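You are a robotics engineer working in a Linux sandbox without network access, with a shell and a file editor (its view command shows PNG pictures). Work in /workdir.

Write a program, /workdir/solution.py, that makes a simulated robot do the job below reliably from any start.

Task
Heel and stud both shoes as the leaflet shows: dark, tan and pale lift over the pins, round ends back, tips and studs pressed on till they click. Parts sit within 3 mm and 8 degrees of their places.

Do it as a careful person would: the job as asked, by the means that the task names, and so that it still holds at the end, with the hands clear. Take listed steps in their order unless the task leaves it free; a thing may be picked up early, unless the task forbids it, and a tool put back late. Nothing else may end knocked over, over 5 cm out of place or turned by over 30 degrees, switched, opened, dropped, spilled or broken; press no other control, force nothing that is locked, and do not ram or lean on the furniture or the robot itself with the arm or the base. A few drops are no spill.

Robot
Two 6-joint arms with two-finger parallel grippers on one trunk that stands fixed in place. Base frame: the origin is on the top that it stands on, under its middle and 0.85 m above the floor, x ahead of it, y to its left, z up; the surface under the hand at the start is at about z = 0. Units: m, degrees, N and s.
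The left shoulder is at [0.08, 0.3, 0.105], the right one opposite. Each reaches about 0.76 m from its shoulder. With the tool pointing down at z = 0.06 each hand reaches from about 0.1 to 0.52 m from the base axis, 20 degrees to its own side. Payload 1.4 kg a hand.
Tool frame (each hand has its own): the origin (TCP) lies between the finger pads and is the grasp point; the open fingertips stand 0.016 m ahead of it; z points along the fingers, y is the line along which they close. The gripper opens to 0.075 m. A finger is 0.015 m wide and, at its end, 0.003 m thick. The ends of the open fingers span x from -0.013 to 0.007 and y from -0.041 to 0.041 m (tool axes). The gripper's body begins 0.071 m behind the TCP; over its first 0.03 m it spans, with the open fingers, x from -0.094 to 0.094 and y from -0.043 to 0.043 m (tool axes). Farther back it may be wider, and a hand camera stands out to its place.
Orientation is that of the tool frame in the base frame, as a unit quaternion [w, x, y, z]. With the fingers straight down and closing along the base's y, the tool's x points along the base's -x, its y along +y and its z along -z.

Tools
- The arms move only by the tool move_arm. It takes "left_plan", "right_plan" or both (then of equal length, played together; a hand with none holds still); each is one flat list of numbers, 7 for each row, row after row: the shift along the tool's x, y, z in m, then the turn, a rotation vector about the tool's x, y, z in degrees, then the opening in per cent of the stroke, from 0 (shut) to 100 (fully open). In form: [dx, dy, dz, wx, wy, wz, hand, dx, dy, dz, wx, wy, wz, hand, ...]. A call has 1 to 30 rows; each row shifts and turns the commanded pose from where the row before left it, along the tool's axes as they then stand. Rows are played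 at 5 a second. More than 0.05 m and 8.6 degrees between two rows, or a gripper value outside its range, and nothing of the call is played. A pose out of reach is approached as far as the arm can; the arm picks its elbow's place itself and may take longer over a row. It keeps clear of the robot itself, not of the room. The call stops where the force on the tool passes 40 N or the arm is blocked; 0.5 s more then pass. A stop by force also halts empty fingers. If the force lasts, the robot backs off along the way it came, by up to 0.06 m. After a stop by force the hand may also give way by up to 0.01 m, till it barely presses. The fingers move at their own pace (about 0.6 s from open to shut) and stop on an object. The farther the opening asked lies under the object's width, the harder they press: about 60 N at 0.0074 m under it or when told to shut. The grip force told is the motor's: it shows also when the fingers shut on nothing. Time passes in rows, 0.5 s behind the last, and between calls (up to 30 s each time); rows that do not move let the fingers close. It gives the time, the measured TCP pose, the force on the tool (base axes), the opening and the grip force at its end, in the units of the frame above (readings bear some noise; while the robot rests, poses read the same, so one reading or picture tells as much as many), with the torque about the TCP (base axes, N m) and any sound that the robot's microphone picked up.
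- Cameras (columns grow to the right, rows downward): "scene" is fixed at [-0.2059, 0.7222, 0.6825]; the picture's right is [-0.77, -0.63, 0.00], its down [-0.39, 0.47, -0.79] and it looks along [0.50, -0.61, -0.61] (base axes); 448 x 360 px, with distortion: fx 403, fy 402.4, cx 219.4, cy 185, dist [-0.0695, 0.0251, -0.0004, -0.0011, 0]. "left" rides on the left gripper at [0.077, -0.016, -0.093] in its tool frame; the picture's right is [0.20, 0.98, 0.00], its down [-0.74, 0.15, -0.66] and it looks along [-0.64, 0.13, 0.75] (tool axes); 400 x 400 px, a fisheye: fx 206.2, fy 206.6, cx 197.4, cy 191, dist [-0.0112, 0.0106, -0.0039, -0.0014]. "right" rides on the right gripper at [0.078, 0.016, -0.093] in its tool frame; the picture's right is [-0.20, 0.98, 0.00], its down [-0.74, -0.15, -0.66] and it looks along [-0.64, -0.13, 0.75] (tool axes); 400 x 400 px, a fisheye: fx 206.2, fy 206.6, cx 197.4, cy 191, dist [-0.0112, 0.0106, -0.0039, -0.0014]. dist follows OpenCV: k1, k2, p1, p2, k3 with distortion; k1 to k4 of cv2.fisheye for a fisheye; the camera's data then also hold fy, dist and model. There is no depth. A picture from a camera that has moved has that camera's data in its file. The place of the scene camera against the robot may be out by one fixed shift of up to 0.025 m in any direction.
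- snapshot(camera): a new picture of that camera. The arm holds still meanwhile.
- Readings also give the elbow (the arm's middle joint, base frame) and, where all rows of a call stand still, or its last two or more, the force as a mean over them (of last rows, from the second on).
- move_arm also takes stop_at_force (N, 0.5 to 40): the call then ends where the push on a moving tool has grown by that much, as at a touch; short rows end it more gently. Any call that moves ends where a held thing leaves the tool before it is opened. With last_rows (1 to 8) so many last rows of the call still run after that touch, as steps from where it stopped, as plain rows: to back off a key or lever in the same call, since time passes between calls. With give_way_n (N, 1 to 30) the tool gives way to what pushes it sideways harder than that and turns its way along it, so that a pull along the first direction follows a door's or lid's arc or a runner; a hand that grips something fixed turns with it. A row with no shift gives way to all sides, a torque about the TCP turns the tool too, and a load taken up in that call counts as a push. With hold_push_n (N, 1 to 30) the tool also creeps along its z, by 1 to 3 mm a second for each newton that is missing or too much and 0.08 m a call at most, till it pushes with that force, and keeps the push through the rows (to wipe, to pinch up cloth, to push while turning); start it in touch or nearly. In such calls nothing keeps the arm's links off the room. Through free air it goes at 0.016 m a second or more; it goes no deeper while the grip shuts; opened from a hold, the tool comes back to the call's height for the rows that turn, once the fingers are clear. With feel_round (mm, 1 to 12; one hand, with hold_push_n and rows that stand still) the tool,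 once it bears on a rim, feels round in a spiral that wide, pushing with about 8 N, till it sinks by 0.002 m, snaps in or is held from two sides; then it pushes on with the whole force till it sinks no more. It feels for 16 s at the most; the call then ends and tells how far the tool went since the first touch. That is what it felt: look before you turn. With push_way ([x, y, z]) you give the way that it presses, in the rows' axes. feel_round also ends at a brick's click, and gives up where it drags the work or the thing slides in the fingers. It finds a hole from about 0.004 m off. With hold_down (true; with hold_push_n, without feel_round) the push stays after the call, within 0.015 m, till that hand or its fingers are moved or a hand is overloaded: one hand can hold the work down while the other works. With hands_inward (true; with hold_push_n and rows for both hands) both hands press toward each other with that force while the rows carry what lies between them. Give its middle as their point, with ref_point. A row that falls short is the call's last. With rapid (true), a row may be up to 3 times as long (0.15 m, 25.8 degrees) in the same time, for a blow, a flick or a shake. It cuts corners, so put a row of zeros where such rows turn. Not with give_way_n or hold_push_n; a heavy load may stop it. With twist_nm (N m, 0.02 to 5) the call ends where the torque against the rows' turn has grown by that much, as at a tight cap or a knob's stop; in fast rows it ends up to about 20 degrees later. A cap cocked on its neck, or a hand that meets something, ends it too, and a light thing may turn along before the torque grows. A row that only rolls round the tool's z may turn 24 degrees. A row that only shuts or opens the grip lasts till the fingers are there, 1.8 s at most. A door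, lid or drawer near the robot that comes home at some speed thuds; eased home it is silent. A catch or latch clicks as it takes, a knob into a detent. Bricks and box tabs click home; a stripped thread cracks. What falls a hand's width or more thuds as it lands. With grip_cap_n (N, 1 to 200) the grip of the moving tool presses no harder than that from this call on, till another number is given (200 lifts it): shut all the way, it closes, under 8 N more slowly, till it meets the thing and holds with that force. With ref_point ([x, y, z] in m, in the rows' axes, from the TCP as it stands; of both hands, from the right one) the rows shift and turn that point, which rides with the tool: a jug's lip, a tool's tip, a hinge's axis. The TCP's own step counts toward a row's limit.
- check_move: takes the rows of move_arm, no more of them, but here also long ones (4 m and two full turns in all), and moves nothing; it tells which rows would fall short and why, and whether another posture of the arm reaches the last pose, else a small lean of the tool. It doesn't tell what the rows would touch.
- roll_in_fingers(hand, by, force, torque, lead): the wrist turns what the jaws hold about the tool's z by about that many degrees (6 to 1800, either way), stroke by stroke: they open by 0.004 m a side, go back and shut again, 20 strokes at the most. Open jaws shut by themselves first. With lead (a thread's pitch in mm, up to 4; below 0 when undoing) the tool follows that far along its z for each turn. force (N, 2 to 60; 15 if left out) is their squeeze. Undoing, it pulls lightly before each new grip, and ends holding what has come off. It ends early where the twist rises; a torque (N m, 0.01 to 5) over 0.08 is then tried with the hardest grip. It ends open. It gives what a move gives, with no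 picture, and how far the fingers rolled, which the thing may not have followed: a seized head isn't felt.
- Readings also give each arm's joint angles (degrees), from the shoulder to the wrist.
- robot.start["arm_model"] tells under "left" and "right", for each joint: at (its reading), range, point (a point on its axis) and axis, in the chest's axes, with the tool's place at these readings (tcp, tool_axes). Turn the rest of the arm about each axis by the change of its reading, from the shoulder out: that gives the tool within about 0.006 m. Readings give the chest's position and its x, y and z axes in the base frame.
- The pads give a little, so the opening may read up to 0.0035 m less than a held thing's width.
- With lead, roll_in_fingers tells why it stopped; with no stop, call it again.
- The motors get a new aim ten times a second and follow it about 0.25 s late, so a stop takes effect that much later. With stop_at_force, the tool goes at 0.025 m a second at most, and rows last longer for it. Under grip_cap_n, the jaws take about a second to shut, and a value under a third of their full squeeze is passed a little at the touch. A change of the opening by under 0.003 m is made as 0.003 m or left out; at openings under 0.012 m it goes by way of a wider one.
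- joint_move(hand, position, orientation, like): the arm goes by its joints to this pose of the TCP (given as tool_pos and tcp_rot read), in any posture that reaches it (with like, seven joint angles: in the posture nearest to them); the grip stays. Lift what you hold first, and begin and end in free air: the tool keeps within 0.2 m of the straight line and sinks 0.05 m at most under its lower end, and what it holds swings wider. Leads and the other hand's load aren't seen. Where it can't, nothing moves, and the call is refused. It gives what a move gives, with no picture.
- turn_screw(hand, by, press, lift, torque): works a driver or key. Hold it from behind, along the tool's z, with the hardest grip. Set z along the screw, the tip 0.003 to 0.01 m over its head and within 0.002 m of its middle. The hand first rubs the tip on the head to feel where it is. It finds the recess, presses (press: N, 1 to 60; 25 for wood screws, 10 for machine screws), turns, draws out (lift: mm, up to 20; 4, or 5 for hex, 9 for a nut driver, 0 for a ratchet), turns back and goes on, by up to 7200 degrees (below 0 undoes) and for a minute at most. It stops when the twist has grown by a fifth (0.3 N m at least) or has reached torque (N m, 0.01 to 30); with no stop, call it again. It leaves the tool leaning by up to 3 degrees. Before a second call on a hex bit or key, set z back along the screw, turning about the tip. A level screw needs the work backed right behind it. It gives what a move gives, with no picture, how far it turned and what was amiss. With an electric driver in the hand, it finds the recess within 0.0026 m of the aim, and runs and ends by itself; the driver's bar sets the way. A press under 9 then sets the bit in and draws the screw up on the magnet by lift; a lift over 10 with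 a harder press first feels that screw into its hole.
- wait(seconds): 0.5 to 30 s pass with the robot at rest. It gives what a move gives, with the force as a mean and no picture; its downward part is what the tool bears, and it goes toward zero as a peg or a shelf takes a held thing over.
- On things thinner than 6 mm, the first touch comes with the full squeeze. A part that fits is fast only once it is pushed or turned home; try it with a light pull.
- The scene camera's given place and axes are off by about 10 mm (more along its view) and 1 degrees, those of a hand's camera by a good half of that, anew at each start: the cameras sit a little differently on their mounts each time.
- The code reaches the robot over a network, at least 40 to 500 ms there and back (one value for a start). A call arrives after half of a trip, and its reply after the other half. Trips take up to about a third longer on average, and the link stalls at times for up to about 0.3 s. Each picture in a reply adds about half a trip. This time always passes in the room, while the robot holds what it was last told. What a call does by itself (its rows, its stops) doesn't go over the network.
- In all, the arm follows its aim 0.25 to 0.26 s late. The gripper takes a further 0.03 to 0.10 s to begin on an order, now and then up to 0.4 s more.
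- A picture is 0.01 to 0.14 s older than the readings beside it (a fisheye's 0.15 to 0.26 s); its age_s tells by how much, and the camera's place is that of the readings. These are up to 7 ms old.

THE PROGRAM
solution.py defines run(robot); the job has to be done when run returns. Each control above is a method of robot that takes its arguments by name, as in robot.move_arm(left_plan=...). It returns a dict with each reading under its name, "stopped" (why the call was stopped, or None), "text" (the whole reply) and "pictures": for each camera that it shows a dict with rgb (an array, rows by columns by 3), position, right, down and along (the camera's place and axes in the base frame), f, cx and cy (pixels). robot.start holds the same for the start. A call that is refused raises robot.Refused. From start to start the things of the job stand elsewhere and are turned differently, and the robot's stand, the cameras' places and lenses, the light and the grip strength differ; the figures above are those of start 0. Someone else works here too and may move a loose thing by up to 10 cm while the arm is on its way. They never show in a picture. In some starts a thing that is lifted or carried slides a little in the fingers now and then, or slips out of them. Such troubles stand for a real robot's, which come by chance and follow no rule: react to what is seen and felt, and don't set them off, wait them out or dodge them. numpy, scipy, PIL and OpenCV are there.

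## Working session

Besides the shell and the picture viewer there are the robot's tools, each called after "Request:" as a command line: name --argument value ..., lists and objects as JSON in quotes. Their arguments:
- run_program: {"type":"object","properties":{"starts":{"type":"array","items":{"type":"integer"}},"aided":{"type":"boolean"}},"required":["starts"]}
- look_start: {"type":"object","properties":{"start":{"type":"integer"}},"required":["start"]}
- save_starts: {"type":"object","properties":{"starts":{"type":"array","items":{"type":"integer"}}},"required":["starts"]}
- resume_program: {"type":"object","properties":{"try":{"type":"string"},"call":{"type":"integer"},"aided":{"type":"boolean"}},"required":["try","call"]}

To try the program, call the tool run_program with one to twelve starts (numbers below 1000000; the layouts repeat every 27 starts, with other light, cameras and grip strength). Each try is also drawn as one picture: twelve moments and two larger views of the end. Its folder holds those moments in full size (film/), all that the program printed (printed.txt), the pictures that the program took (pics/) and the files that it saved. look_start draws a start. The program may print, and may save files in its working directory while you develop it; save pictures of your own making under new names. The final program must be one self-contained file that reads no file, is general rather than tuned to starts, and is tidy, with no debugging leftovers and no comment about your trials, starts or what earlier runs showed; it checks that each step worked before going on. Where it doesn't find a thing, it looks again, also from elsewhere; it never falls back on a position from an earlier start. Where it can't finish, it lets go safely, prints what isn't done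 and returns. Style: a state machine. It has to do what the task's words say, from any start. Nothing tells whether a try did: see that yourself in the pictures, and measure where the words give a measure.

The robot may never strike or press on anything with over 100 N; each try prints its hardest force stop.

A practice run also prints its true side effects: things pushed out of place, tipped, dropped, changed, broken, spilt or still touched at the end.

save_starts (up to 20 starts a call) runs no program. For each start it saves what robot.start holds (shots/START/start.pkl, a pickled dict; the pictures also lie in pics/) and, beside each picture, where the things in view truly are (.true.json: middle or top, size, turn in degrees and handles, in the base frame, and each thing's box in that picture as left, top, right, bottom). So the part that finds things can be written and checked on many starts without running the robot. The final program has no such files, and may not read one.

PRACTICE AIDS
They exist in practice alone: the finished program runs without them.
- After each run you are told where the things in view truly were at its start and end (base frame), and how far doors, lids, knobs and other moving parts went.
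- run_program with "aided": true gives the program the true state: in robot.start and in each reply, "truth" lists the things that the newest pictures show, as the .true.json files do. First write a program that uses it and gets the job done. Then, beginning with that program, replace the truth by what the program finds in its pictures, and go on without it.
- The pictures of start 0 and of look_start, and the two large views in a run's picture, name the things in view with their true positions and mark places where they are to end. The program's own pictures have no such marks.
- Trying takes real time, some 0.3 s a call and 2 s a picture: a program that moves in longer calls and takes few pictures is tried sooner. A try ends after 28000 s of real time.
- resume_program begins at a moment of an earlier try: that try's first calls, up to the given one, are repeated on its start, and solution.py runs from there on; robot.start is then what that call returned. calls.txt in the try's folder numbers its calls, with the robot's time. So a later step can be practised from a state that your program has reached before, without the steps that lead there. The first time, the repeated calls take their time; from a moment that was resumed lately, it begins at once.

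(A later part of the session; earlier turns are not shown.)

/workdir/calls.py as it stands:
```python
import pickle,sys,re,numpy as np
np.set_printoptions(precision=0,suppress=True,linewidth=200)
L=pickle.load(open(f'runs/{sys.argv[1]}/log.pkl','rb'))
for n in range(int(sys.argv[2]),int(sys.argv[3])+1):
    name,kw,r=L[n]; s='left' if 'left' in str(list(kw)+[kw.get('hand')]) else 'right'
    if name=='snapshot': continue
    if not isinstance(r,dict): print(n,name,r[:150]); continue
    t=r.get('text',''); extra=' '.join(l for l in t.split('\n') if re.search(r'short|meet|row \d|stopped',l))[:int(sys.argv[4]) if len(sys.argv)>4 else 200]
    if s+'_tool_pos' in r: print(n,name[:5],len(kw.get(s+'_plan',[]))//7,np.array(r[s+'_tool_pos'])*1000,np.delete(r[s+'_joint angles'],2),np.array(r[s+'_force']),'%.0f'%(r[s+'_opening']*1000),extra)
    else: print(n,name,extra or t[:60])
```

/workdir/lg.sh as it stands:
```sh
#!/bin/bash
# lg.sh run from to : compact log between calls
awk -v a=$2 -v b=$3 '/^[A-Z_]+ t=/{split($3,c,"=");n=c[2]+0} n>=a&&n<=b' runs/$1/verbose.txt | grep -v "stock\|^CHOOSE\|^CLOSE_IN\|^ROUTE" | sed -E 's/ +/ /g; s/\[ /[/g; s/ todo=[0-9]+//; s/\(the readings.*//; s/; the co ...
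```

```bash
cd /workdir && cat src/j_work.py
```

```text
# ---------------------------------------------------------------------------- handling the parts

class Work:
    """What an arm does with its parts.  `held` is the pose in the tool's frame of the part in its fingers."""
    REGRIP, HARD = 30, 400

    def __init__(self, bench):
        self.bench, self.arm, self.jack, self.belief = bench, bench.arm, bench.jack, bench.arm.belief
        self.sign = self.arm.chain.sign
        self.part = self.held = self.tracked = self.shape = self.place = None
        self.levels = {14}

    def pose(self, p, heading, lean):
        """A tool pose given for the left arm, mirrored for the right one."""
        return tool_pose(np.multiply(p, [1, self.sign, 1]), heading * self.sign, lean)

    def prepare(self, shape, place):
        self.shape, self.place = shape, place

    @property
    def target(self):
        """The pose in the room that the next part is to have."""
        return self.belief.thing(Belief.JACK) @ self.place

    def sight(self, slot, shape, view, share):
        """Fit a shape where it is expected, and learn from the fit if it is a good one."""
        arm = self.arm
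        fit = Sighting(view, shape, *self.belief.expect(slot, arm.q, arm.way))
        good = fit.share > share and fit.count >= 12 and fit.surprise < 6
        if good:
            self.belief.learn(slot, arm.q, arm.way, fit.Z, fit.information, fit.pull)
            view.pose = arm.camera
        return good

    def mask_load(self, view):
        if self.held is not None:
            view.free &= ~view.cover(apply(inv(self.belief.mount()) @ self.held, self.shape.corners), 4)

    def see_jack(self, view):
        """Correct the belief by a picture of the jack.  False if it does not show where it is expected."""
        self.mask_load(view)
        for _ in range(2):
            if self.sight(Belief.JACK, self.jack, view, 0.55):
                self.bench.to_jack = inv(self.belief.thing(Belief.JACK))
                return True
            self.belief.loosen(Belief.DRIFT, 3 * Belief.WANDER)
        return False

    def find_jack(self, view):
        """Search a picture for the jack, anywhere on the table in front of the robot."""
        self.mask_load(view)
        guess = pose(p=[255, 30, 0])
        for T in placings(view, self.jack, [moved(guess, [0, 0, 0, 0, 0, yaw]) for yaw in range(-20, 21, 4)],
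                          square(108, 4), 3.0)[:4]:
            self.belief.place(Belief.JACK, T, [15, 15, 0.1, 0.05, 0.05, 4])
            if self.sight(Belief.JACK, self.jack, view, 0.65):
                self.bench.to_jack = inv(self.belief.thing(Belief.JACK))
                return True
        return False

    def is_loose(self, part, view):
        """Whether a part can lie where a picture shows it, and is not one of those that are fitted."""
        at, eye = apply(self.bench.to_jack, [part.middle, view.pose[:3, 3]])
        if any(length(np.cross(apply(T, shape.middle) - eye, unit(at - eye))) < 0.4 * shape.radius + 7
               for shape, T in self.jack.fitted if shape is part.shape):
            return False
        if part.on_shoe:
            return self.jack.distance(at, False) < part.shape.radius + 5
        return not self.jack.hides(at[None], eye, 20)[0]

    def loose_parts(self, view):
        parts = [part for level in self.levels for part in self.detect(TopView(view, level))]
        return [part for part in parts if self.is_loose(part, view)]

    def find(self, part, view):
        """Correct a part's pose by a picture.  False if it is not there."""
        return self.locate(part, view) and (not part.on_shoe or self.is_loose(part, view))

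    def askew(self, view):
        """A list with the part that lies over its place without being fitted, if there is one."""
        return []

    def take_stock(self, view):
        """Bring the list of loose parts up to date with a picture."""
        bench, eye = self.bench, view.pose[:3, 3]
        missed = [part for part in bench.parts if part.shape in self.SHAPES]
        for new in self.loose_parts(view):
            if any(new.overlaps(other) for other in bench.parts if other not in missed):
                continue
            apart = [length(np.cross(old.middle - eye, unit(new.middle - eye))) + 99 * (old.shape is not new.shape)
                     for old in missed]
            if min(apart, default=99) < 0.4 * new.shape.radius + 10:
                old = missed.pop(int(np.argmin(apart)))
                old.confirm(new, eye)
                self.merge(old, new, view)
            else:
                bench.parts.append(new)
        for part in missed:
            around = part.middle + (part.shape.radius + 8) * CIRCLE
            if any(part.overlaps(other) for other in bench.parts if other not in missed):
                part.seen = 0
            elif view.at(around)[1].all() and unit(eye - part.middle)[2] > 0.7:
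                part.seen -= 1
        bench.parts = [part for part in bench.parts if part.seen > 0]

    def track(self, part):
        """Let the filter follow this part."""
        if part is self.tracked and length(self.belief.thing(Belief.PART)[:3, 3] - part.T[:3, 3]) < 3:
            self.belief.loosen(Belief.PART, [1, 1, 0.5, 1, 1, 1])
        else:
            self.belief.place(Belief.PART, part.T, [5, 5, 5, 3, 3, 4])
        self.tracked = part

    def settle(self, part):
        """Use what is known of the height at which a part rests."""

    @staticmethod
    def leeway(part):
        """How far above their aim the fingers may stop and still get a good grip."""
        return 2.5 if part.shape is STUD and part.T[2, 2] > 0.5 else 4.5

    def lay(self, part, settled):
        """List the part that the fingers have just let go."""
        part.T, part.seen, part.bad_grips, self.held = settled, 3, [], None
        self.bench.enter(part)

    def grip_cost(self, part, grip):
        """How cramped the hand is in a grip and above it, and how like the grip is to those that have failed."""
        T, held = self.grip_pose(part, grip)
        opening, floor = self.opening(part.shape, held), self.bottom(part.shape, part.T) + 6
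        cost = self.bench.cost(T, opening, part, floor)
        if cost < np.inf:
            cost += 3 * self.bench.cost(shifted(T, 50 * UP), opening, part)
        likeness = [abs(wrapped(grip[0] - bad[0])) / 2 + abs(grip[1] - bad[1]) for bad in part.bad_grips]
        return cost + sum(max(25 - gap, 0) for gap in likeness)

    def way_in(self, part, grip):
        """The level offset at which the fingers come down, to slide in to a part that lies against a thing."""
        T, held = self.grip_pose(part, grip)
        opening, floor = self.opening(part.shape, held), self.bottom(part.shape, part.T) + 6
        offsets = np.outer([0, 8, -8], unit(np.cross(T[:3, 1], UP)))
        costs = [self.bench.cost(shifted(T, offset), opening, part, floor) + 20 * offset.any() for offset in offsets]
        return offsets[np.argmin(costs)]

    def plan(self, part, thorough=True):
        """Yield the grips of a part with what each costs till the part can be fitted, the cheapest first."""
        grips, onward = dict(self.grips(part)), {}
        helds = {grip: self.grip_pose(part, grip)[1] for grip in grips}
        queue = sorted((extra + self.REGRIP * (not self.ready(helds[grip])), 0, grip) for grip, extra in grips.items())
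        while queue and queue[0][0] < self.HARD:
            cost, stage, grip = heapq.heappop(queue)
            held = helds[grip]
            if stage == 0:
                heapq.heappush(queue, (cost + self.grip_cost(part, grip), 1, grip))
            elif stage == 1 and not self.ready(held):
                key = tuple(np.round(self.grip_key(held)))
                if key not in onward:
                    ways = self.ways_down(part, held) if thorough else [(self.stages(held) * self.REGRIP,)]
                    onward[key] = ways[0][0] if ways else np.inf
                heapq.heappush(queue, (cost + onward[key], 2, grip))
            else:
                yield cost, grip

    def ways_down(self, part, held):
        """Cost, tool pose and resulting pose for each way to lay a held part down, the best first."""
        ways, opening = [], self.opening(part.shape, held)
        rim = apply(held, part.shape.rim[::5])
        for spot in self.bench.spots(part):
            radial = bearing(spot - self.arm.chain.base)
            for released, settled, grips, extra in self.lay_downs(part.shape, held, spot, radial):
                T = released @ inv(held)
                cost = extra + self.bench.cost(T, opening, part, spot[2] + 6, rim) + length(spot - part.middle) / 40
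                if cost < self.HARD:
                    retakes = (self.grip_pose(Part(part.shape, settled), grip)[0] for grip in grips)
                    cost += min(self.bench.cost(retake, opening, part, spot[2] + 6) for retake in retakes)
                    ways.append((cost, T, settled))
        return sorted((way for way in ways if way[0] < self.HARD), key=lambda way: way[0])

    def load(self):
        return [] if self.held is None else apply(self.held, self.shape.corners[::6])

    def grips_part(self):
        """Whether the fingers stand as far apart as the held part is wide."""
        return self.least_width() - 6 < self.arm.opening < self.width(self.shape, self.held) + 4

    @staticmethod
    def width(shape, held):
        return np.ptp(apply(held, shape.corners)[:, 1])

    def opening(self, shape, held):
        return min(self.width(shape, held) + 17, Hand.STROKE)

    @staticmethod
    def bottom(shape, T):
        points = np.vstack([shape.corners, STEM_END]) if shape is STUD else shape.corners
        return apply(T, points)[:, 2].min()

    def check(self):
        """Look at the held part and the shoes.  False if the part is gone or has turned too far to be fitted."""
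        view = self.arm.look()
        if not self.measure(view):
            return False
        self.see_jack(view)
        return self.ready(self.held, 5)

    def servo(self, aim, near_enough):
        """Bring the held part to aim(), a pose in the room, looking after each move."""
        for _ in range(4):
            self.arm.steer(aim() @ inv(self.held), 4)
            if not self.check():
                return False
            if near_enough(difference(self.arm.tool @ self.held, aim())):
                break
        return True


class HeelWork(Work):
    """The lifts and tips: gripped lengthwise, and slid onto the pins from the arm's own side."""
    SHAPES, SQUEEZE, MISS = HEELS, 30, (1.6, 1.6)

    @staticmethod
    def detect(top):
        return [Part(shape, T) for shape, T in top.heels()]

    @staticmethod
    def merge(old, new, view):
        if length(new.middle - view.pose[:3, 3]) < 280 or length(new.middle - old.middle) > 12:
            old.T = new.T

    def locate(self, part, view):
        """Correct the tracked part's pose by its edges and holes in a picture."""
        if not self.sight(Belief.PART, part.shape, view, 0.6):
            return False
        part.T = self.belief.thing(Belief.PART)
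        return part.shape in (heel_kinds(view, part.T) or HEELS)

    @staticmethod
    def grips(part):
        """Headings and leans of the hand, each with a cost.  Skew grips serve to get a part out of a corner."""
        leans = (20, 0), (27, 3), (10, 4), (0, 12), (-12, 20), (-22, 28), (-31, 36)
        return [((heading + skew, lean), extra + (40 + abs(skew)) * (skew != 0))
                for heading, skew, (lean, extra) in product((-90, 0, 90, 180), range(-30, 31, 15), leans)]

    @staticmethod
    def grip_pose(part, grip):
        """The tool's pose for a grip, and the part's pose in the tool's frame."""
        (heading, lean), shape, T = grip, part.shape, part.T
        if angle(T[:3, 2], UP) < 5:
            T = pose(rot(UP * bearing(T[:3, 0])), T[:3, 3])
        pinch = Hand.pinch(lean, 2.4 if shape is TIP else 3.3)
        held = inv(tool_pose(shape.middle if abs(wrapped(2 * heading)) > 90 else 6 * X, heading, lean, pinch))
        across = apply(held, shape.corners)[:, 1]
        held[1, 3] -= (across.min() + across.max()) / 2
        return T @ inv(held), held

    def ready(self, held, slack=0):
        """Whether a part that is held so can be fitted without another grip."""
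        return self.sign * held[1, 0] > 0.98 and 2 - slack < np.arcsin(-held[0, 2]) / RAD < 32 + slack

    def least_width(self):
        return np.ptp(self.shape.corners[:, :2], axis=0).min()

    @staticmethod
    def grip_key(held):
        return np.r_[2 * held[1, :2], 5 * held[0, 2]]

    @staticmethod
    def stages(held):
        return 0.3

    def lay_downs(self, shape, held, spot, radial):
        """Yield the part's pose as let go and as settled, the grips to take it again, and an extra cost."""
        for yaw in radial + 90 * self.sign + np.arange(-90, 91, 15):
            T = pose(rot(UP * yaw), spot + UP * shape.height / 2 - rot(UP * yaw) @ shape.middle)
            yield T, T, [(-90 * self.sign, 20)], 0

    def measure(self, view):
        """Find the held part in a picture: first where it was, then as if it had slid."""
        to_camera = inv(self.belief.mount())
        turn = np.kron(np.eye(2), to_camera[:3, :3])
        fits = []
        for spread in ([0.6, 0.4, 0.6, 0.5, 1.2, 0.5], [4, 1, 4, 2, 8, 2]):
            covariance = turn @ np.diag(np.square(spread)) @ turn.T
            fits.append(Sighting(view, self.shape, to_camera @ self.held, covariance))
        fit = max(fits, key=lambda fit: fit.share + 0.1 * fit.holes + 0.08 * (fit is fits[0]))
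        if fit.share > 0.6:
            self.held = inv(to_camera) @ fit.Z
        return self.grips_part()

    @property
    def on_pins(self):
        """How far above its place the part stands when it rests on the pins' ends."""
        return Jack.PIN_TOP + self.shape.height / 2 - self.place[2, 3]

    @property
    def above(self):
        return (self.arm.tool @ self.held - self.target)[2, 3]

    def hover(self, height, miss=(0, 0)):
        """The part's pose at a height over the pins' ends."""
        return shifted(self.target, [miss[1], miss[0], self.on_pins + height])

    def thread(self, miss):
        """Lower the part onto the pins, aiming off by `miss`.  True if it went on."""
        arm, tip = self.arm, self.shape is TIP
        if not self.servo(lambda: self.hover(4, miss),
                          lambda off: length(off[:2]) < 0.9 and abs(off[2]) < 2.5 and length(off[3:]) < 2.5):
            return False
        arm.rise(self.on_pins - self.above - (6 if tip else 9), 2.5)
        if self.above > self.on_pins - (2 if tip else 5.5):
            arm.wobble(self.held[:3, 3], 3.5, 2)
        if not tip:
            if self.above > self.on_pins - 4.5:
                return False
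            arm.rise(-self.above - 3, 6)
            if self.above > 2:
                arm.wobble(self.held[:3, 3], 6, 1.5)
        felt = self.above
        if not self.check():
            return False
        off = difference(arm.tool @ self.held, self.target)
        return length(off[:2]) < 3.2 and max(off[2], felt - 1) < (3 if tip else 5) and length(off[3:]) < 8

    def in_place(self, view):
        fit = Sighting(view, self.shape, *in_camera(view, self.target, [1.5, 1.5, 2, 2, 2, 3]))
        off = difference(view.pose @ fit.Z, self.target)
        return self.shape in heel_kinds(view, view.pose @ fit.Z) and length(off[:3]) < 4 and length(off[3:]) < 8

    def askew(self, view):
        guesses = [shifted(self.target, self.on_pins * share * UP) for share in (0.5, 1)]
        fits = [Sighting(view, self.shape, *in_camera(view, T, [4, 4, 3, 10, 10, 10]))
                for T in placings(view, self.shape, guesses, square(14, 2), 1.5)]
        fits = [fit for fit in fits if fit.share > 0.62 and self.shape in heel_kinds(view, view.pose @ fit.Z)]
        return [Part(self.shape, view.pose @ max(fits, key=lambda fit: fit.share).Z)] if fits else []

    def tap_pose(self):
        """The middle of the fitted part's top, and the heading and lean of the hand that presses on it."""
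        return apply(self.target, self.shape.middle + UP * self.shape.height / 2), -90 * self.sign, 12

    def shoe_views(self):
        """Tool poses that show the next place and what lies near it, and the height at which that would lie."""
        return [tool_pose(self.target[:3, 3] * [1, 1, 0] + 195 * UP, -90 * self.sign, 25)], Jack.PIN_TOP + 3


class StudWork(Work):
    """The studs: gripped by the head at a slant, and dragged over the sole till the stem drops into its hole.

    A stud rests on its stem, on stem and rim, on its side or on its head: RESTS are those tilts.
    """
    SHAPES, SQUEEZE, MISS, SLANT = (STUD,), 55, (2.5, 5), 35
    RESTS = np.array([0, 42, 90, 180])
    LEANS = {0: 35, 42: -7, 90: -15, 180: -30}
    TILTS = np.arccos(-Outline.AXES[:, 2]) / RAD
    ODDNESS = np.minimum(np.abs(TILTS[:, None] - RESTS) / 1.5 + [0, 2, 2, 2], 9).min(1)
    least_lean = 28

    def prepare(self, shape, place):
        """Also find the least lean of the hand with which the arm reaches this hole."""
        super().prepare(shape, place)
        hole, ahead = self.mouth()
        postures = ((lean, self.belief.joints(tool_pose(hole + 5 * UP, bearing(ahead), lean, Hand.pinch(35, 3))))
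                    for lean in range(28, 42))
        self.least_lean = next((lean for lean, q in postures if q is not None and q[2] > 36), 42)

    def detect(self, top):
        parts = []
        for outline in top.studs():
            part = Part(STUD, pose(p=outline.centre))
            self.project(part, outline)
            part.plain, part.low = outline.agreed >= 29, self.bench.ground.is_open(part.middle)
            part.sightline = part.middle + np.outer([0, 45], outline.toward / outline.toward[2])
            parts.append(part)
        return parts

    def merge(self, old, new, view):
        if new.outline.toward[2] > 0.7 and old is not self.tracked:
            self.project(old, new.outline)

    def orient(self, part, outline):
        """Add an outline to what is known of where a stud's stem points, and give the weights of the axes."""
        trust = np.interp(outline.toward[2], [0.3, 0.7], [4, 18]) * np.clip((outline.agreed - 12) / 20, 0.1, 1)
        news = trust * np.tanh((outline.cost - outline.cost.min()) / trust)
        part.outline, part.evidence = outline, np.minimum(part.evidence - np.min(part.evidence), 14) + news
        weights = Outline.weights(self.ODDNESS + part.evidence)
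        stem = unit(weights @ Outline.AXES)
        tilt = angle(stem, -UP)
        rest = self.RESTS[np.abs(self.RESTS - tilt).argmin()]
        part.T = stud_pose(part.middle, self.tilted(rest if abs(rest - tilt) < 14 else tilt, bearing(stem)))
        return weights

    def project(self, part, outline):
        """Put a stud where its line of sight meets the height at which it rests."""
        centre = self.orient(part, outline) @ outline.centres
        ground = Jack.SOLE if part.on_shoe else 8 * (self.bench.ground.beside(centre)[0] < 0)
        height = part.T[2, 3] - self.bottom(STUD, part.T) + ground
        part.T[:3, 3] = centre + outline.toward * (height - centre[2]) / outline.toward[2]

    @staticmethod
    def tilted(tilt, heading):
        return compass(heading) * np.sin(tilt * RAD) - UP * np.cos(tilt * RAD)

    def lay(self, part, settled):
        turned = np.arccos(np.clip(Outline.AXES @ -settled[:3, 2], -1, 1)) / RAD
        part.evidence = (turned / 12) ** 2 * self.square(self.held)
        super().lay(part, settled)

    def locate(self, part, view):
        """Correct the tracked stud's pose by its outline in a picture."""
        arm, outline = self.arm, Outline(view, view.pose, part.middle, 7)
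        if outline.agreed < 15:
            return False
        centre, information = outline.information(self.orient(part, outline), True)
        seen, turn = inv(view.pose) @ pose(p=centre), view.pose[:3, :3]
        information = turn.T @ information @ turn
        expected, covariance = self.belief.expect(Belief.PART, arm.q, arm.way)
        gap = (seen - expected)[:3, 3]
        moved_off = gap @ np.linalg.solve(covariance[:3, :3] + np.linalg.inv(information), gap) > 16
        self.belief.loosen(Belief.PART, np.r_[np.full(3, 6 if moved_off else 0.15), 0, 0, 0])
        self.belief.learn(Belief.PART, arm.q, arm.way, seen, np.pad(information, (0, 3)))
        part.T[:3, 3] = self.belief.thing(Belief.PART)[:3, 3]
        return True

    def settle(self, part):
        """Use that a stud lies on the table, on the rack's plate, in one of the rack's holes or on a sole."""
        on_plate = np.clip(-self.bench.ground.beside(part.middle)[0] / 10, -1, 1)
        heights = part.T[2, 3] - self.bottom(STUD, part.T) + Jack.SOLE * part.on_shoe + np.array([0, 8, 12, 6])
        oddness = np.array([5, 5, 10, 6]) + on_plate * np.array([5, -5, -5, 0]) + 15 * (heights > part.ceiling)
        self.belief.rest(heights, [0.7, 0.7, 0.7, 8], oddness)
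        part.T[:3, 3], part.ceiling = self.belief.thing(Belief.PART)[:3, 3], np.inf

    def grips(self, part):
        """Headings and leans of the hand, each with a cost.  Skew grips serve to get a stud out of a corner."""
        stem = -part.T[:3, 2]
        tilt = angle(stem, -UP)
        lying = np.sin(tilt * RAD) ** 2
        skews = {bearing(stem) + turn: abs(wrapped(2 * turn)) / 2 * lying for turn in range(0, 360, 12)}
        direct = max(self.SLANT, self.least_lean) - round(tilt)
        leans = {-30, -15, 5, 20, 35, max(direct, -30)}
        return [((heading, lean), (0.6 * skew if skew < 12.5 else 70) + (tilt < 66) * abs(lean - direct) / 4)
                for (heading, skew), lean in product(skews.items(), leans)]

    def grip_pose(self, part, grip):
        """The tool's pose for a grip, and the stud's pose in the tool's frame once the fingers have squared it."""
        heading, lean = grip
        depth = np.interp(angle(part.T[:3, 2], UP), [45, 90], [2.9, 5])
        T = tool_pose(part.middle, heading, lean, Hand.pinch(lean, depth))
        held = inv(T) @ part.T
        return T, stud_pose(held[:3, 3], unit(-held[:3, 2] * [1, not self.square(held), 1]))

    @staticmethod
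    def square(held):
        """Whether the stem is about square to the line along which the fingers close."""
        return abs(held[1, 2]) < 0.35

    def least_width(self):
        return 18 if self.square(self.held) else 10

    @staticmethod
    def slant(held):
        """The angle from the fingers to the stem, toward the camera."""
        return np.arctan2(-held[0, 2], -held[2, 2]) / RAD

    def ready(self, held, slack=0):
        return self.square(held) and self.least_lean - 5 - slack < self.slant(held) < 46 + slack

    def grip_key(self, held):
        return [self.slant(held) / 10]

    def stages(self, held):
        return 1.3 * (abs(self.slant(held)) > 95) + 0.3

    @staticmethod
    def width(shape, held):
        return 18 + 2 * abs(held[1, 2])

    def lay_downs(self, shape, held, spot, radial):
        """Yield the stud's pose as let go and as settled, the grips to take it again, and an extra cost."""
        slant = self.slant(held)
        for tilt, slack, extra in ((0, 4, 5), (42, 16, 0), (90, 24, 1.2 * self.REGRIP), (180, 20, 2.4 * self.REGRIP)):
            for side in (1, -1):
                ideal = wrapped(slant - side * tilt)
                lean = np.clip(ideal, -20, 38)
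                if abs(lean - ideal) > slack or side < 0 and tilt % 180 == 0:
                    continue
                for heading in radial + np.arange(-100, 101, 25):
                    released = tool_pose(spot, heading, lean, held[:3, 3]) @ held
                    released = shifted(released, UP * (spot[2] - self.bottom(shape, released)))
                    onward = radial + np.array([0, 70, -70]) if tilt % 180 == 0 else [heading + 90 - 90 * side]
                    settled = stud_pose(released[:3, 3], self.tilted(tilt, onward[0] + 180))
                    settled = shifted(settled, UP * (spot[2] - self.bottom(shape, settled)))
                    yield released, settled, [(way, self.LEANS[tilt]) for way in onward], extra + abs(lean - ideal) / 3

    def measure(self, view):
        """Find the held stud in a picture: first where it was, then as if it had slid."""
        if not self.square(self.held):
            return self.grips_part()
        outline, prior = Outline(view, self.belief.mount(), self.held[:3, 3], 2), np.diag([1.2, 0.6, 1.2]) ** 2
        if outline.agreed < 13:
            slid = [Outline(view, self.belief.mount(), self.held[:3, 3] + way * UP, 2) for way in (-10, -7, -4, 4)]
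            slid = max(slid, key=lambda other: other.agreed)
            if slid.agreed > max(outline.agreed + 2, 10) and length(slid.plane @ (slid.centre - self.held[:3, 3])) > 3:
                outline, prior = slid, np.diag([4, 0.6, 4]) ** 2
        if outline.agreed >= 9:
            turned = np.arccos(np.clip(Outline.AXES @ -self.held[:3, 2], -1, 1)) / RAD
            cocked = np.minimum((Outline.AXES[:, 1] / 0.06) ** 2, 3 + (Outline.AXES[:, 1] / 0.25) ** 2)
            weights = Outline.weights(outline.cost + np.minimum((turned / 4) ** 2, 4 + turned / 4) + 99 * (turned > 35)
                                      + cocked)
            centre, information = outline.information(weights, False)
            before = np.clip(self.held[:3, 3], [-20, -0.7, -20], [20, 0.7, 20])
            centre = before + np.linalg.solve(information + np.linalg.inv(prior), information @ (centre - before))
            stem = weights @ Outline.AXES
            stem[1] = np.clip(stem[1], -0.3, 0.3) * (abs(stem[1]) > 0.1)
            self.held = stud_pose(centre, unit(stem))
        return self.grips_part()

    def mouth(self):
        """The mouth of the hole, and the level direction from the arm toward it."""
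        hole = apply(self.target, -5 * UP)
        return hole, unit((hole - self.arm.chain.base) * [1, 1, 0])

    def hover(self, height, miss=(0, 0)):
        """The stud's pose with its stem's end just beyond the hole, tilted forward but not to either side."""
        hole, ahead = self.mouth()
        side = np.cross(UP, ahead)
        R = (tool_pose(hole, bearing(ahead), min(self.slant(self.held) + 15, 52)) @ self.held)[:3, :3]
        R = rot(ahead * np.arctan2(R[:, 2] @ side, R[2, 2]) / RAD) @ R
        return pose(R, hole + (5 + miss[1]) * ahead + miss[0] * side + height * UP - R @ STEM_END)

    def thread(self, miss):
        """Drag the tilted stem back over its hole and stand it up.  True if it went in."""
        arm, ahead = self.arm, self.mouth()[1]
        side = np.cross(UP, ahead)
        if not self.servo(lambda: self.hover(7, miss),
                          lambda off: abs(off[:3] @ side) < 1.2 and abs(off[:3] @ ahead) < 2.5 and abs(off[2]) < 5):
            return False
        end, slant = apply(self.held, STEM_END), self.slant(self.held)
        arm.rise(self.mouth()[0][2] - apply(arm.tool, end)[2] - 5, 2.5)
        T, aims = arm.chain.fk(arm.q), []
        for k in range(13):
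            force = -3.5 * UP - 2 * min(1, k / 4) * ahead + 1.5 * np.cos(90 * k * RAD) * side
            aims.append(arm.pushing(arm.chain.ik(shifted(T, -k * ahead), True), end, force))
        arm.play(aims)
        T, aims = arm.chain.fk(arm.q), []
        swing = np.arctan2(arm.tool[:3, 2] @ ahead, -arm.tool[2, 2]) / RAD - max(slant + 2, self.least_lean - 2)
        for k in range(14):
            R = rot(side * swing * np.clip((k - 2) / 10, 0, 1)) @ T[:3, :3]
            force = -6 * UP + (k < 13) * (2 * compass(60 * k) - ahead)
            aims.append(arm.pushing(arm.chain.ik(pose(R, apply(T, end) - R @ end), True), end, force))
        arm.play(aims)
        for again in (True, False):
            if not self.check():
                return False
            off = apply(arm.tool @ self.held, STEM_END) - self.mouth()[0]
            if off[2] < -2.5 and abs(off @ side) < 2.5 and abs(off @ ahead) < 4.5:
                return True
            if not again or length(off[:2]) > 3:
                return False
            arm.wobble(end, 4, 3)

    def in_place(self, view):
        centre = self.target[:3, 3]
        outline = Outline(view, view.pose, centre, 4)
        if outline.agreed < 12:
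            return False
        weights = Outline.weights(outline.cost + (self.TILTS / 6) ** 2)
        return length(np.cross(weights @ outline.centres - centre, outline.toward)) < 3

    def tap_pose(self):
        return apply(self.target, 4.5 * UP), bearing(self.mouth()[1]), max(33, self.least_lean + 2)

    def shoe_views(self):
        spans = np.sign(self.place[1, 3]) * np.array([Jack.SPAN, -Jack.SPAN])
        middles = apply(self.belief.thing(Belief.JACK), [[45, span, 210] for span in spans])
        return [tool_pose(p, bearing(p - self.arm.chain.base), 45) for p in middles], Jack.SOLE + 9
```

```bash
cd /workdir && ./lg.sh 032_start115 325 366 200; ./lg.sh 032_start115 545 665 170
```

```text
SEAT t=463 call=327
 HEARD snap call 329
 press (27,) [0.4 1.1 -1.8 0.3 0.1 -0. ] [-1.7, 1.9, 22.2]
VERIFY t=472 call=333
 jack True 0.93/41/h4/s0.5 #334
 in_place True 0.98/46/h0/s1.3 #334 | err [1.3 0.2 0. ] tilt 0/0 dyaw 0
ADVANCE t=472 call=334
CHANGE_OVER t=472 call=334
 PARK [300.3 321.1 148.7]
CALIBRATE t=478 call=337
 find_jack False 0.50/43/h0/s2.2 0.52/39/h1/s1.9 0.52/43/h0/s2.3 0.21/20/h0/s4.1 [307. 10. 0.]
 find_jack True 0.80/72/h0/s2.6 [227.1 54.1 -0. ]
 jack True 0.78/36/h2/s3.4 #350
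 jack True 0.77/74/h2/s4.7 #354
SURVEY t=501 call=354
REACH t=519 call=366
 plan stud [367.4 -198.4 11.5] 0:378/35
 locate True o36 #371 [365.8 -199.8 9.9] off [6.1 4.1 56.5] | err [-2.3 3. -1.6] tilt 0/0
REACH t=788 call=545
 plan stud [386.1 -161.8 11.3] 4:426/35
 locate True o31 #551 [394. -169.8 9.2] off [-9.8 9.9 56.5] | err [-1.9 -0.3 -0.3] tilt 42/41
RETHINK t=794 call=551
REACH t=794 call=551
 plan stud [306.3 -156.7 18.7] 6:354/35
 locate False o0 #556 [306.3 -156.7 18.7] off [3.4 2.8 55.4] | err [-16.6 -12.4 7.4] tilt 0/180
FORGET t=802 call=556
REACH t=802 call=556
 plan stud [143.4 -175.5 9.4] 9:314/-7
 locate True o36 #561 [146.8 -177.5 9.6] off [-3.3 3.1 54. ] | err [6.7 -1.6 0.2] tilt 42/41
 locate True o36 #563 [146.9 -176.7 12.9] off [-1. 0. 14.4] | err [6.7 -0.9 3.5] tilt 42/41
 settle 12.9 -> 9.5 board 32
 locate True o36 #565 [147.7 -178.1 9.6] off [0.2 -0.1 -0.6] | err [7.4 -2.5 0.2] tilt 42/41
GRASP t=818 call=565
 measure True o16 #568 open 16.1 [0.1 1.1 13.2] slant 30
CARRY t=822 call=568
 measure True o16 #572 open 16.1 [-0.2 1.6 13.6] slant 29
 jack True 0.56/9/h0/s1.5 0.71/17/h4/s2.9 #572 held at [0.6 7.3 18.8] | err [6. 6. -0.4] tilt 16/11
FIT t=830 call=572
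 measure True o16 #574 open 16.1 [0.3 1.3 14.5] slant 29
 jack True 0.77/20/h4/s1.4 #574 held at [1.1 3.2 15.3] | err [6.5 6. -1. ] tilt 15/10
 measure True o18 #579 open 16.9 [0.9 1.1 15.2] slant 29
 jack True 0.74/17/h3/s3.4 #579 held at [4.5 4.5 -3.8] | err [5.5 4.5 -5.1] tilt 2/3
 thread False [0. 0.] [4.5 4.5 -3.8] | err [5.5 4.5 -5.1] tilt 2/3
MISS t=842 call=579
 measure True o16 #583 open 16.9 [-0.2 1.2 14.8] slant 29
FIT t=847 call=583
 measure True o17 #585 open 16.9 [-0.6 1.2 14.8] slant 29
 jack True 0.73/19/h4/s2.7 #585 held at [0.9 3.8 16.1] | err [5.3 5.5 -0.1] tilt 15/10
 measure True o18 #589 open 16.9 [0.8 1. 16.1] slant 29
 jack True 0.71/17/h3/s1.3 #589 held at [4.3 5.2 -2.5] | err [5.3 5.2 -3.8] tilt 2/3
 thread False [0. 0.] [4.3 5.2 -2.5] | err [5.3 5.2 -3.8] tilt 2/3
MISS t=860 call=589
 measure True o18 #593 open 16.9 [0.7 1.1 16.4] slant 29
CALIBRATE t=865 call=593
 find_jack True 0.81/84/h4/s0.8 [232.1 59.8 0. ]
 jack True 0.64/34/h0/s1.0 #601 held at [-88.7 -340.6 32.3] | err [0.3 4.1 -3.1] tilt 2/7
 jack True 0.88/44/h7/s2.7 #605 held at [-87.5 -243.2 58.8] | err [6.8 1.8 -1.5] tilt 5/0
 measure True o19 #606 open 16.8 [0.9 0.8 16.6] slant 29
CARRY t=880 call=606
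 measure True o19 #610 open 16.8 [1. 0.7 16.6] slant 29
 jack True 0.65/13/h4/s1.4 #610 held at [3.5 5. 24.8] | err [4.9 5.7 -1.4] tilt 15/10
FIT t=886 call=610
 measure True o20 #612 open 16.8 [1.2 0.8 16.9] slant 29
 jack True 0.73/19/h4/s2.1 #612 held at [-0.4 4. 11.7] | err [5. 5.7 -1.5] tilt 15/10
 measure True o20 #614 open 16.8 [1.5 0.7 17.1] slant 29
 jack True 0.73/19/h4/s1.0 #614 held at [0.1 2.2 12.6] | err [5.4 4.9 -1.7] tilt 15/10
 measure True o20 #618 open 16.8 [1.6 0.6 17.1] slant 29
 jack True 0.77/20/h3/s1.2 #618 held at [-1.3 -0.8 2.5] | err [4.7 4.2 -3.8] tilt 2/3
 thread True [0. 0.] [-1.3 -0.8 2.5] | err [4.7 4.2 -3.8] tilt 2/3
SEAT t=900 call=618
 press (27,) [0.2 0.4 0.6 0. 0.2 -0.1] [0.2, -0.9, 29.1]
VERIFY t=913 call=626
 jack True 0.77/23/h2/s2.6 #628
 in_place True o36 #628 | err [5.9 4.9 -6.4] tilt 0/0
TAP t=913 call=628
 jack True 0.71/12/h3/s0.9 #633
 press (30,) [-3.5 -5.6 -12.6 -2.3 2. -0.2] [-3.8, -5.5, 27.8]
VERIFY t=932 call=639
 jack True 0.76/19/h3/s0.8 #641
 in_place False o27 #641 | err [13.7 20. -5.4] tilt 0/41
INSPECT t=932 call=641
 find_jack True 0.81/84/h4/s0.4 [232.5 59.6 -0. ]
 jack True 0.80/51/h2/s1.2 #649
 jack True 0.94/44/h7/s2.0 #653
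 jack True 0.68/13/h3/s0.6 #657
 in_place False o30 #657 | err [13.7 20. -5.4] tilt 0/41
 jack True 0.83/54/h7/s1.6 #661
REACH t=960 call=661
 plan stud [268.7 -246.2 17.4] 7:-3/-7
 locate True o35 #666 [262.2 -241.4 17.3] off [6.8 -5.9 55.6] | err [-0.5 3.2 -0.3] tilt 42/41
```

```bash
cd /workdir && cat dev/hook.py | head -150; cat src/f_belief.py
```

```text
# ======== practice hook
import pickle, time, traceback
np.set_printoptions(precision=1, suppress=True, linewidth=220)
LOG, OUT = [], open('verbose.txt', 'w')
def note(*a): print(*a, file=OUT, flush=True)
def strip(r):
    if not isinstance(r, dict): return r
    r = dict(r)
    if r.get('pictures'): r['pictures'] = {k: dict(p, rgb=cv2.imencode('.png', np.asarray(p['rgb']))[1]) for k, p in r['pictures'].items()}
    return r
class Recorder:
    def __init__(s, robot): s.robot, s.start, s.Refused = robot, robot.start, robot.Refused; LOG.append(('start', {}, strip(robot.start))); s.truth = robot.start.get('truth') or []; s.clock = 0
    def __getattr__(s, name):
        def call(**kw):
            try: r = getattr(s.robot, name)(**kw)
            except s.robot.Refused as ex: LOG.append((name, kw, str(ex))); note('   REFUSED', name, ex); raise
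            LOG.append((name, kw, strip(r))); s.truth = r.get('truth') or s.truth; s.clock = r.get('clock', s.clock)
            if r.get('stopped'): note('   STOPPED', name, r['stopped'])
            if r.get('heard'): note('   HEARD', r['heard'], 'call', len(LOG) - 1)
            return r
        return call
def wrap(cls, name, after, before=None):
    f = getattr(cls, name)
    def g(s, *a, **k):
        pre = before(s, *a, **k) if before else None
        try: r = f(s, *a, **k)
        except ValueError: note('   VALUEERROR', traceback.format_exc()[-700:]); print('VALUEERROR'); raise
        after(s, r, pre, *a, **k); return r
    g.__name__ = name; setattr(cls, name, g)
def hook(robot):
    TJ = [x for x in robot.truth if 'jack' in x['name']]
    J = pose(rot(UP * (TJ[0]['yaw'] + 90)), [TJ[0]['centre'][0] * 1000, TJ[0]['centre'][1] * 1000, 0]) if TJ else None
    def true(w, shape, T):
        if J is None: return ''
        G = w.belief.thing(Belief.JACK) @ inv(J); c = apply(T, shape.middle - 3.5 * UP * (shape is STUD))
        xs = [x for x in robot.truth if shape.name.split()[0] in x['name']]
        if not xs: return 'no truth'
        x = min(xs, key=lambda x: length(apply(G, np.array(x['centre']) * 1000) - c)); e = c - apply(G, np.array(x['centre']) * 1000)
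        return '| err %s tilt %.0f/%d' % (e, angle(T[:3, 2], UP), x['tilt']) + ('' if shape is STUD else ' dyaw %.0f' % wrapped(bearing(T[:3, 0]) - bearing(G[:3, 0]) - x['yaw'] - 90))
    F = []
    wrap(Sighting, '__init__', lambda s, r, p, *a, **k: F.append('%.2f/%d/h%d/s%.1f' % (s.share, s.count, s.holes, s.surprise)))
    wrap(Outline, '__init__', lambda s, r, p, *a, **k: F.append('o%d' % s.agreed))
    clear = lambda *a, **k: F.clear()
    wrap(Work, 'see_jack', lambda s, r, p, v: note('   jack', r, *F, '#%d' % (len(LOG) - 1), *([] if s.held is None else ['held at', (inv(s.target) @ s.arm.tool @ s.held)[:3, 3], true(s, s.part.shape, s.arm.tool @ s.held)])), clear)
    wrap(Work, 'find_jack', lambda s, r, p, v: note('   find_jack', r, *F, s.belief.thing(Belief.JACK)[:3, 3]), clear)
    wrap(Work, 'take_stock', lambda s, r, p, v: note('   stock #%d' % (len(LOG) - 1), *['%s(%.0f,%.0f|%.0f)x%d%s' % (q.shape.name[:2], *q.middle[:2], angle(q.T[:3, 2], UP) if q.shape is STUD else bearing(q.T[:3, 0]), q.seen, '?' * (not q.plain) + '^' * (not q.low)) for q in s.bench.parts]))
    plan = Work.plan
    def noted(s, part, thorough=True):
        for c, g in plan(s, part, thorough):
            if thorough: note('   plan', part.shape.name, part.middle, '%.0f:%.0f/%.0f' % (c, *g))
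            yield c, g
    Work.plan = noted
    wrap(Work, 'ways_down', lambda s, r, p, part, held: s.held is not None and note('   ways', ['%.0f:%s t%.0f' % (c, T[:3, 3], angle(S[:3, 2], UP)) for c, T, S in r[:2]]))
    for W in (HeelWork, StudWork):
        wrap(W, 'locate', lambda s, r, p, part, v: note('   locate', r, *F, '#%d' % (len(LOG) - 1), part.middle, 'off', (s.arm.tool - s.grip_pose(part, JOB.grip)[0])[:3, 3], true(s, part.shape, part.T)), clear)
        wrap(W, 'measure', lambda s, r, p, v: note('   measure', r, *F, '#%d' % (len(LOG) - 1), 'open %.1f' % s.arm.opening, s.held[:3, 3], 'slant %.0f' % StudWork.slant(s.held)), clear)
        wrap(W, 'thread', lambda s, r, p, miss: note('   thread', r, miss, (inv(s.target) @ s.arm.tool @ s.held)[:3, 3], true(s, s.part.shape, s.arm.tool @ s.held)))
        wrap(W, 'in_place', lambda s, r, p, v: note('   in_place', r, *F, '#%d' % (len(LOG) - 1), true(s, s.part.shape, s.target)), clear)
    wrap(StudWork, 'settle', lambda s, r, p, part: note('   settle %.1f -> %.1f board %.0f' % (p, part.T[2, 3], s.bench.ground.beside(part.middle)[0])), lambda s, part: part.T[2, 3])
    Stopped.__init__ = lambda s, why: note('   RAISE', why)
    wrap(Bench, 'way_to', lambda s, r, p, T, *a, **k: (r is None or time.process_time() - p > 1.5) and note('   WAY', r and len(r), 'cpu %.1f' % (time.process_time() - p), s.arm.tool[:3, 3], T[:3, 3]), lambda *a, **k: time.process_time())
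    wrap(Bench, 'park', lambda s, r, p, *a, **k: note('   PARK', s.arm.tool[:3, 3]))
    wrap(Arm, 'passes', lambda s, r, p, path: r or note('   NOPASS', LOG[-1][2]['text'][:130]))
    wrap(Work, 'way_in', lambda s, r, p, *a: r.any() and note('   way_in', r))
    wrap(HeelWork, 'askew', lambda s, r, p, v: note('   askew', *F, [(q.middle, true(s, q.shape, q.T)) for q in r]), clear)
    wrap(Arm, 'wobble', lambda s, r, p, *a: note('   wobble', a[1:], (s.tool - p)[:3, 3]), lambda s, *a: s.tool)
    wrap(Arm, 'press', lambda s, r, p, *a: note('   press', a[1:], difference(s.tool, p), LOG[-2][2].get(s.side + '_force')), lambda s, *a: s.tool)
    for name in 'calibrate survey search choose reach rethink back_off forget close_in grasp route turn carry fit miss seat verify tap advance lose recover finish inspect change_over'.split():
        wrap(Job, name, lambda *a: None, lambda s, name=name: note('%s t=%.0f call=%d todo=%d' % (name.upper(), robot.clock, len(LOG) - 1, len(s.todo))) or STATES.append(name))
STATES = []
def run(robot):
    global JOB
    robot = Recorder(robot); t = time.time(); hook(robot); JOB = Job(robot)
    try: SETUP(JOB) if 'SETUP' in globals() else None; JOB.run()
    except Exception: print(traceback.format_exc()[-900:]); note(traceback.format_exc())
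    finally:
        pickle.dump(LOG, open('log.pkl', 'wb'))
        print('real %.0f robot %.0f cpu %.0f' % (time.time() - t, robot.clock, time.process_time()), {k: STATES.count(k) for k in 'search rethink back_off forget grasp turn fit tap lose recover change_over'.split() if k in STATES})


# ---------------------------------------------------------------------------- calibration

class Belief:
    """Kalman filter for one arm: how it differs from its readings, and where the jack and one part are."""
    OFFSET, SAG, SLACK, PLAY, DRIFT, STAND, MOUNT, JACK, PART = (slice(6 * i, 6 * i + 6) for i in range(9))
    MEAN = np.r_[np.zeros(6), 0, 0.04, 0.18, 0.15, 0.09, 0, 0, 0, 0, 0.16, 0.3, 0,
                 -0.165, -0.025, 0, -0.02, -0.07, -0.055, np.zeros(10), -0.8, np.zeros(19)]
    WANDER = np.array([0.07, 0.07, 0.07, 0.15, 0.15, 0.12])
    SPREAD = np.r_[0.6, 0.7, 0.7, 3, 1, 3, 0.001, 0.08, 0.1, 0.2, 0.2, 0.001, 0.001, 0.02, 0.02, 0.15, 0.15, 0.001,
                   0.05, 0.03, 0.03, 0.04, 0.05, 0.05, WANDER, 12, 6, 6, 0.3, 0.6, 0.01, 4, 4, 6, 0.5, 0.5, 0.5,
                   np.ones(12)]

    def __init__(self, chain):
        self.chain = chain
        self.x, self.P = self.MEAN.copy(), np.diag(self.SPREAD ** 2)
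        self.anchors = {self.JACK.start: pose(), self.PART.start: pose()}

    def factors(self, q, way):
        """What each joint's offset, sag, slack, play and drift are multiplied by in this posture."""
        weight = self.chain.weight(q)
        return np.array([np.ones(6), weight, np.tanh(weight / 0.15), way, np.ones(6)])

    def bias(self, q, way):
        return (self.factors(q, way) * self.x[:30].reshape(5, 6)).sum(0)

    def stand(self):
        return moved(pose(), self.x[self.STAND])

    def mount(self):
        return self.chain.camera @ moved(pose(), self.x[self.MOUNT])

    def tool(self, q, way):
        return self.stand() @ self.chain.fk(q + self.bias(q, way))

    def joints(self, T, way=np.zeros(6)):
        """The readings at which the tool truly is at T, or None."""
        true = self.chain.ik(inv(self.stand()) @ T)
        return None if true is None else true - self.bias(true - self.x[self.OFFSET], way)

    def thing(self, slot):
        return moved(self.anchors[slot.start], self.x[slot])

    def place(self, slot, T, spread):
        """Start afresh with the jack or a part at T."""
        self.anchors[slot.start], self.x[slot] = T, 0
        self.P[slot], self.P[:, slot] = 0, 0
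        self.loosen(slot, spread)

    def loosen(self, slot, spread):
        self.P[slot, slot] += np.diag(np.square(spread))

    def doubt(self):
        """Trust what has been learnt about the joints less."""
        self.P[:30, :30] += np.diag((0.3 * self.SPREAD[:30]) ** 2)

    def wander(self, travel):
        """Let the part of the joints' error that the model lacks fade with their travel."""
        keep = np.exp(-(length(travel) / 40 + np.abs(travel) / 10))
        self.x[self.DRIFT] *= keep
        self.P[self.DRIFT] *= keep[:, None]
        self.P[:, self.DRIFT] *= keep
        self.loosen(self.DRIFT, self.WANDER * np.sqrt(1 - keep ** 2))

    def predict(self, slot, q, way):
        """Pose in the camera's frame of the thing in a slot (None: of the tool), and its Jacobian."""
        stand, mount = self.stand(), self.mount()
        tool, points, axes = self.chain.links(q + self.bias(q, way))
        tool, points, axes = stand @ tool, apply(stand, points), axes @ stand[:3, :3].T
        camera = tool @ mount
        thing = tool if slot is None else self.thing(slot)

        def swing(axes, points):
            return np.vstack([np.cross(axes, thing[:3, 3] - points).T * RAD, axes.T])

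        def free_motion(T):
            return np.hstack([np.vstack([T[:3, :3], np.zeros((3, 3))]), swing(T[:3, :3].T, T[:3, 3])])

        H = np.zeros((6, len(self.x)))
        H[:, self.MOUNT] = -free_motion(camera)
        if slot is not None:
            H[:, :30] = -np.tile(swing(axes, points), 5) * self.factors(q, way).ravel()
            H[:, self.STAND] = -free_motion(stand)
            H[:, slot] = np.eye(6)
        return inv(camera) @ thing, np.kron(np.eye(2), camera[:3, :3].T) @ H

    def expect(self, slot, q, way):
        Z, H = self.predict(slot, q, way)
        return Z, H @ self.P @ H.T + np.diag([0.1, 0.1, 0.1, 0.05, 0.05, 0.05]) ** 2

    def learn(self, slot, q, way, seen, information, pull=0):
        """Take in that the thing in a slot was seen at a pose in the camera's frame."""
        start = self.x.copy()
        for _ in range(3):
            Z, H = self.predict(slot, q, way)
            gain = self.P @ H.T @ np.linalg.inv(np.eye(6) + information @ H @ self.P @ H.T)
            gap = difference(Z, seen) + H @ (start - self.x)
            self.x = start + gain @ (pull - information @ gap)
        self.P = self.P - gain @ information @ H @ self.P
        self.P = (self.P + self.P.T) / 2
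        if slot is not None:
            self.anchors[slot.start], self.x[slot] = self.thing(slot), 0

    def rest(self, heights, spreads, oddness):
        """Take in that the part lies at the likeliest of these heights."""
        k = self.PART.start + 2
        gaps, variances = heights - self.thing(self.PART)[2, 3], self.P[k, k] + np.square(spreads)
        best = np.argmin(gaps ** 2 / variances + np.log(variances) + oddness)
        gain = self.P[k] / variances[best]
        self.x, self.P = self.x + gain * gaps[best], self.P - np.outer(gain, self.P[k])
```

```bash
cd /workdir && ls runs/032_start115 runs/032_start115/pics | head -60; python3 calls.py 032_start115 366 392 200; cat sheet.py | head -40
```

```text
runs/032_start115:
calls.txt
film
film.png
log.pkl
pics
printed.txt
solution.py
verbose.txt

runs/032_start115/pics:
000_left.json
000_left.png
000_right.json
000_right.png
000_scene.json
000_scene.png
001_left.json
001_left.png
006_left.json
006_left.png
011_left.json
011_left.png
016_left.json
016_left.png
020_left.json
020_left.png
025_left.json
025_left.png
030_left.json
030_left.png
035_left.json
035_left.png
043_left.json
043_left.png
045_left.json
045_left.png
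048_left.json
048_left.png
050_left.json
050_left.png
053_left.json
053_left.png
055_left.json
055_left.png
059_left.json
059_left.png
064_left.json
064_left.png
066_left.json
066_left.png
067_left.json
067_left.png
071_left.json
071_left.png
072_left.json
072_left.png
077_left.json
077_left.png
085_left.json
367 check_move every row is in reach
368 check_move every row is in reach
369 move_ 13 [ 363. -206.   78.] [ 18.  -9. 128.  28.  91.  -3.] [4. 1. 2.] 35 
370 joint 0 [ 362. -206.   78.] [ 18.  -9. 128.  28.  91.  -3.] [ 2. -0.  1.] 35 
372 move_ 5 [ 357. -211.   39.] [ 18.  -8. 136.  19.  91.  -3.] [-0.  1.  2.] 35 
374 move_ 6 [ 355. -211.   23.] [ 18.  -6. 138.  15.  92.  -3.] [-1.  1.  3.] 35 
376 move_ 1 [ 356. -213.   23.] [ 18.  -7. 139.  14.  92.  -3.] [1. 2. 3.] 0 
377 move_ 1 [ 355. -213.   22.] [ 18.  -6. 139.  14.  92.  -3.] [-1.  0.  2.] 35 
378 move_ 4 [ 354. -210.   51.] [ 18. -10. 134.  22.  92.  -3.] [ 0. -1. -2.] 35 
379 check_move right hand would fall short: row 5 (row 5: the arm would meet the robot's body; short by 0.004 m and 0.0 degrees; no clear posture reaches the last pose from here; it does with the tool turned by [-12
380 check_move every row is in reach
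381 check_move every row is in reach
382 move_ 8 [ 243. -252.   86.] [ 30. -35. 140.  52. 117.  40.] [ 2. -0.  0.] 35 
383 joint 0 [ 243. -251.   86.] [ 30. -35. 140.  52. 117.  40.] [ 2. -0.  1.] 35 
385 move_ 5 [ 246. -249.   52.] [ 30. -32. 147.  43. 117.  40.] [-1.  2.  1.] 35 
387 move_ 6 [ 248. -250.   33.] [ 30. -31. 151.  37. 117.  39.] [0. 1. 1.] 35 
389 move_ 1 [ 250. -249.   33.] [ 30. -31. 151.  36. 117.  39.] [-1.  2.  2.] 0 
390 move_ 1 [ 250. -250.   32.] [ 29. -31. 151.  36. 117.  39.] [0. 2. 1.] 35 
391 move_ 4 [ 249. -249.   61.] [ 30. -32. 145.  44. 116.  39.] [-0. -2. -2.] 35 
392 check_move every row is in reach
import sys,pickle,cv2,numpy as np
# usage: sheet.py run scale cols idx...   (idx among pictures in log.pkl)
log=[e for e in pickle.load(open(sys.argv[1]+'/log.pkl','rb')) if e['kind']=='pic']
s=float(sys.argv[2]); cols=int(sys.argv[3]); idx=list(map(int,sys.argv[4:])) or range(len(log))
ims=[]
for i in idx:
    im=cv2.resize(np.ascontiguousarray(log[i]['pic']['rgb'][:,:,::-1]),(int(400*s),int(400*s)),interpolation=cv2.INTER_CUBIC if s>=1 else cv2.INTER_AREA)
    cv2.putText(im,'%d %s %s'%(i,log[i]['side'][0],log[i]['tag']),(3,14),0,0.5,(0,255,255),1); ims.append(im)
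while len(ims)%cols: ims.append(ims[0]*0)
cv2.imwrite('/workdir/tmp/a.png',np.vstack([np.hstack(ims[i:i+cols]) for i in range(0,len(ims),cols)]))
```

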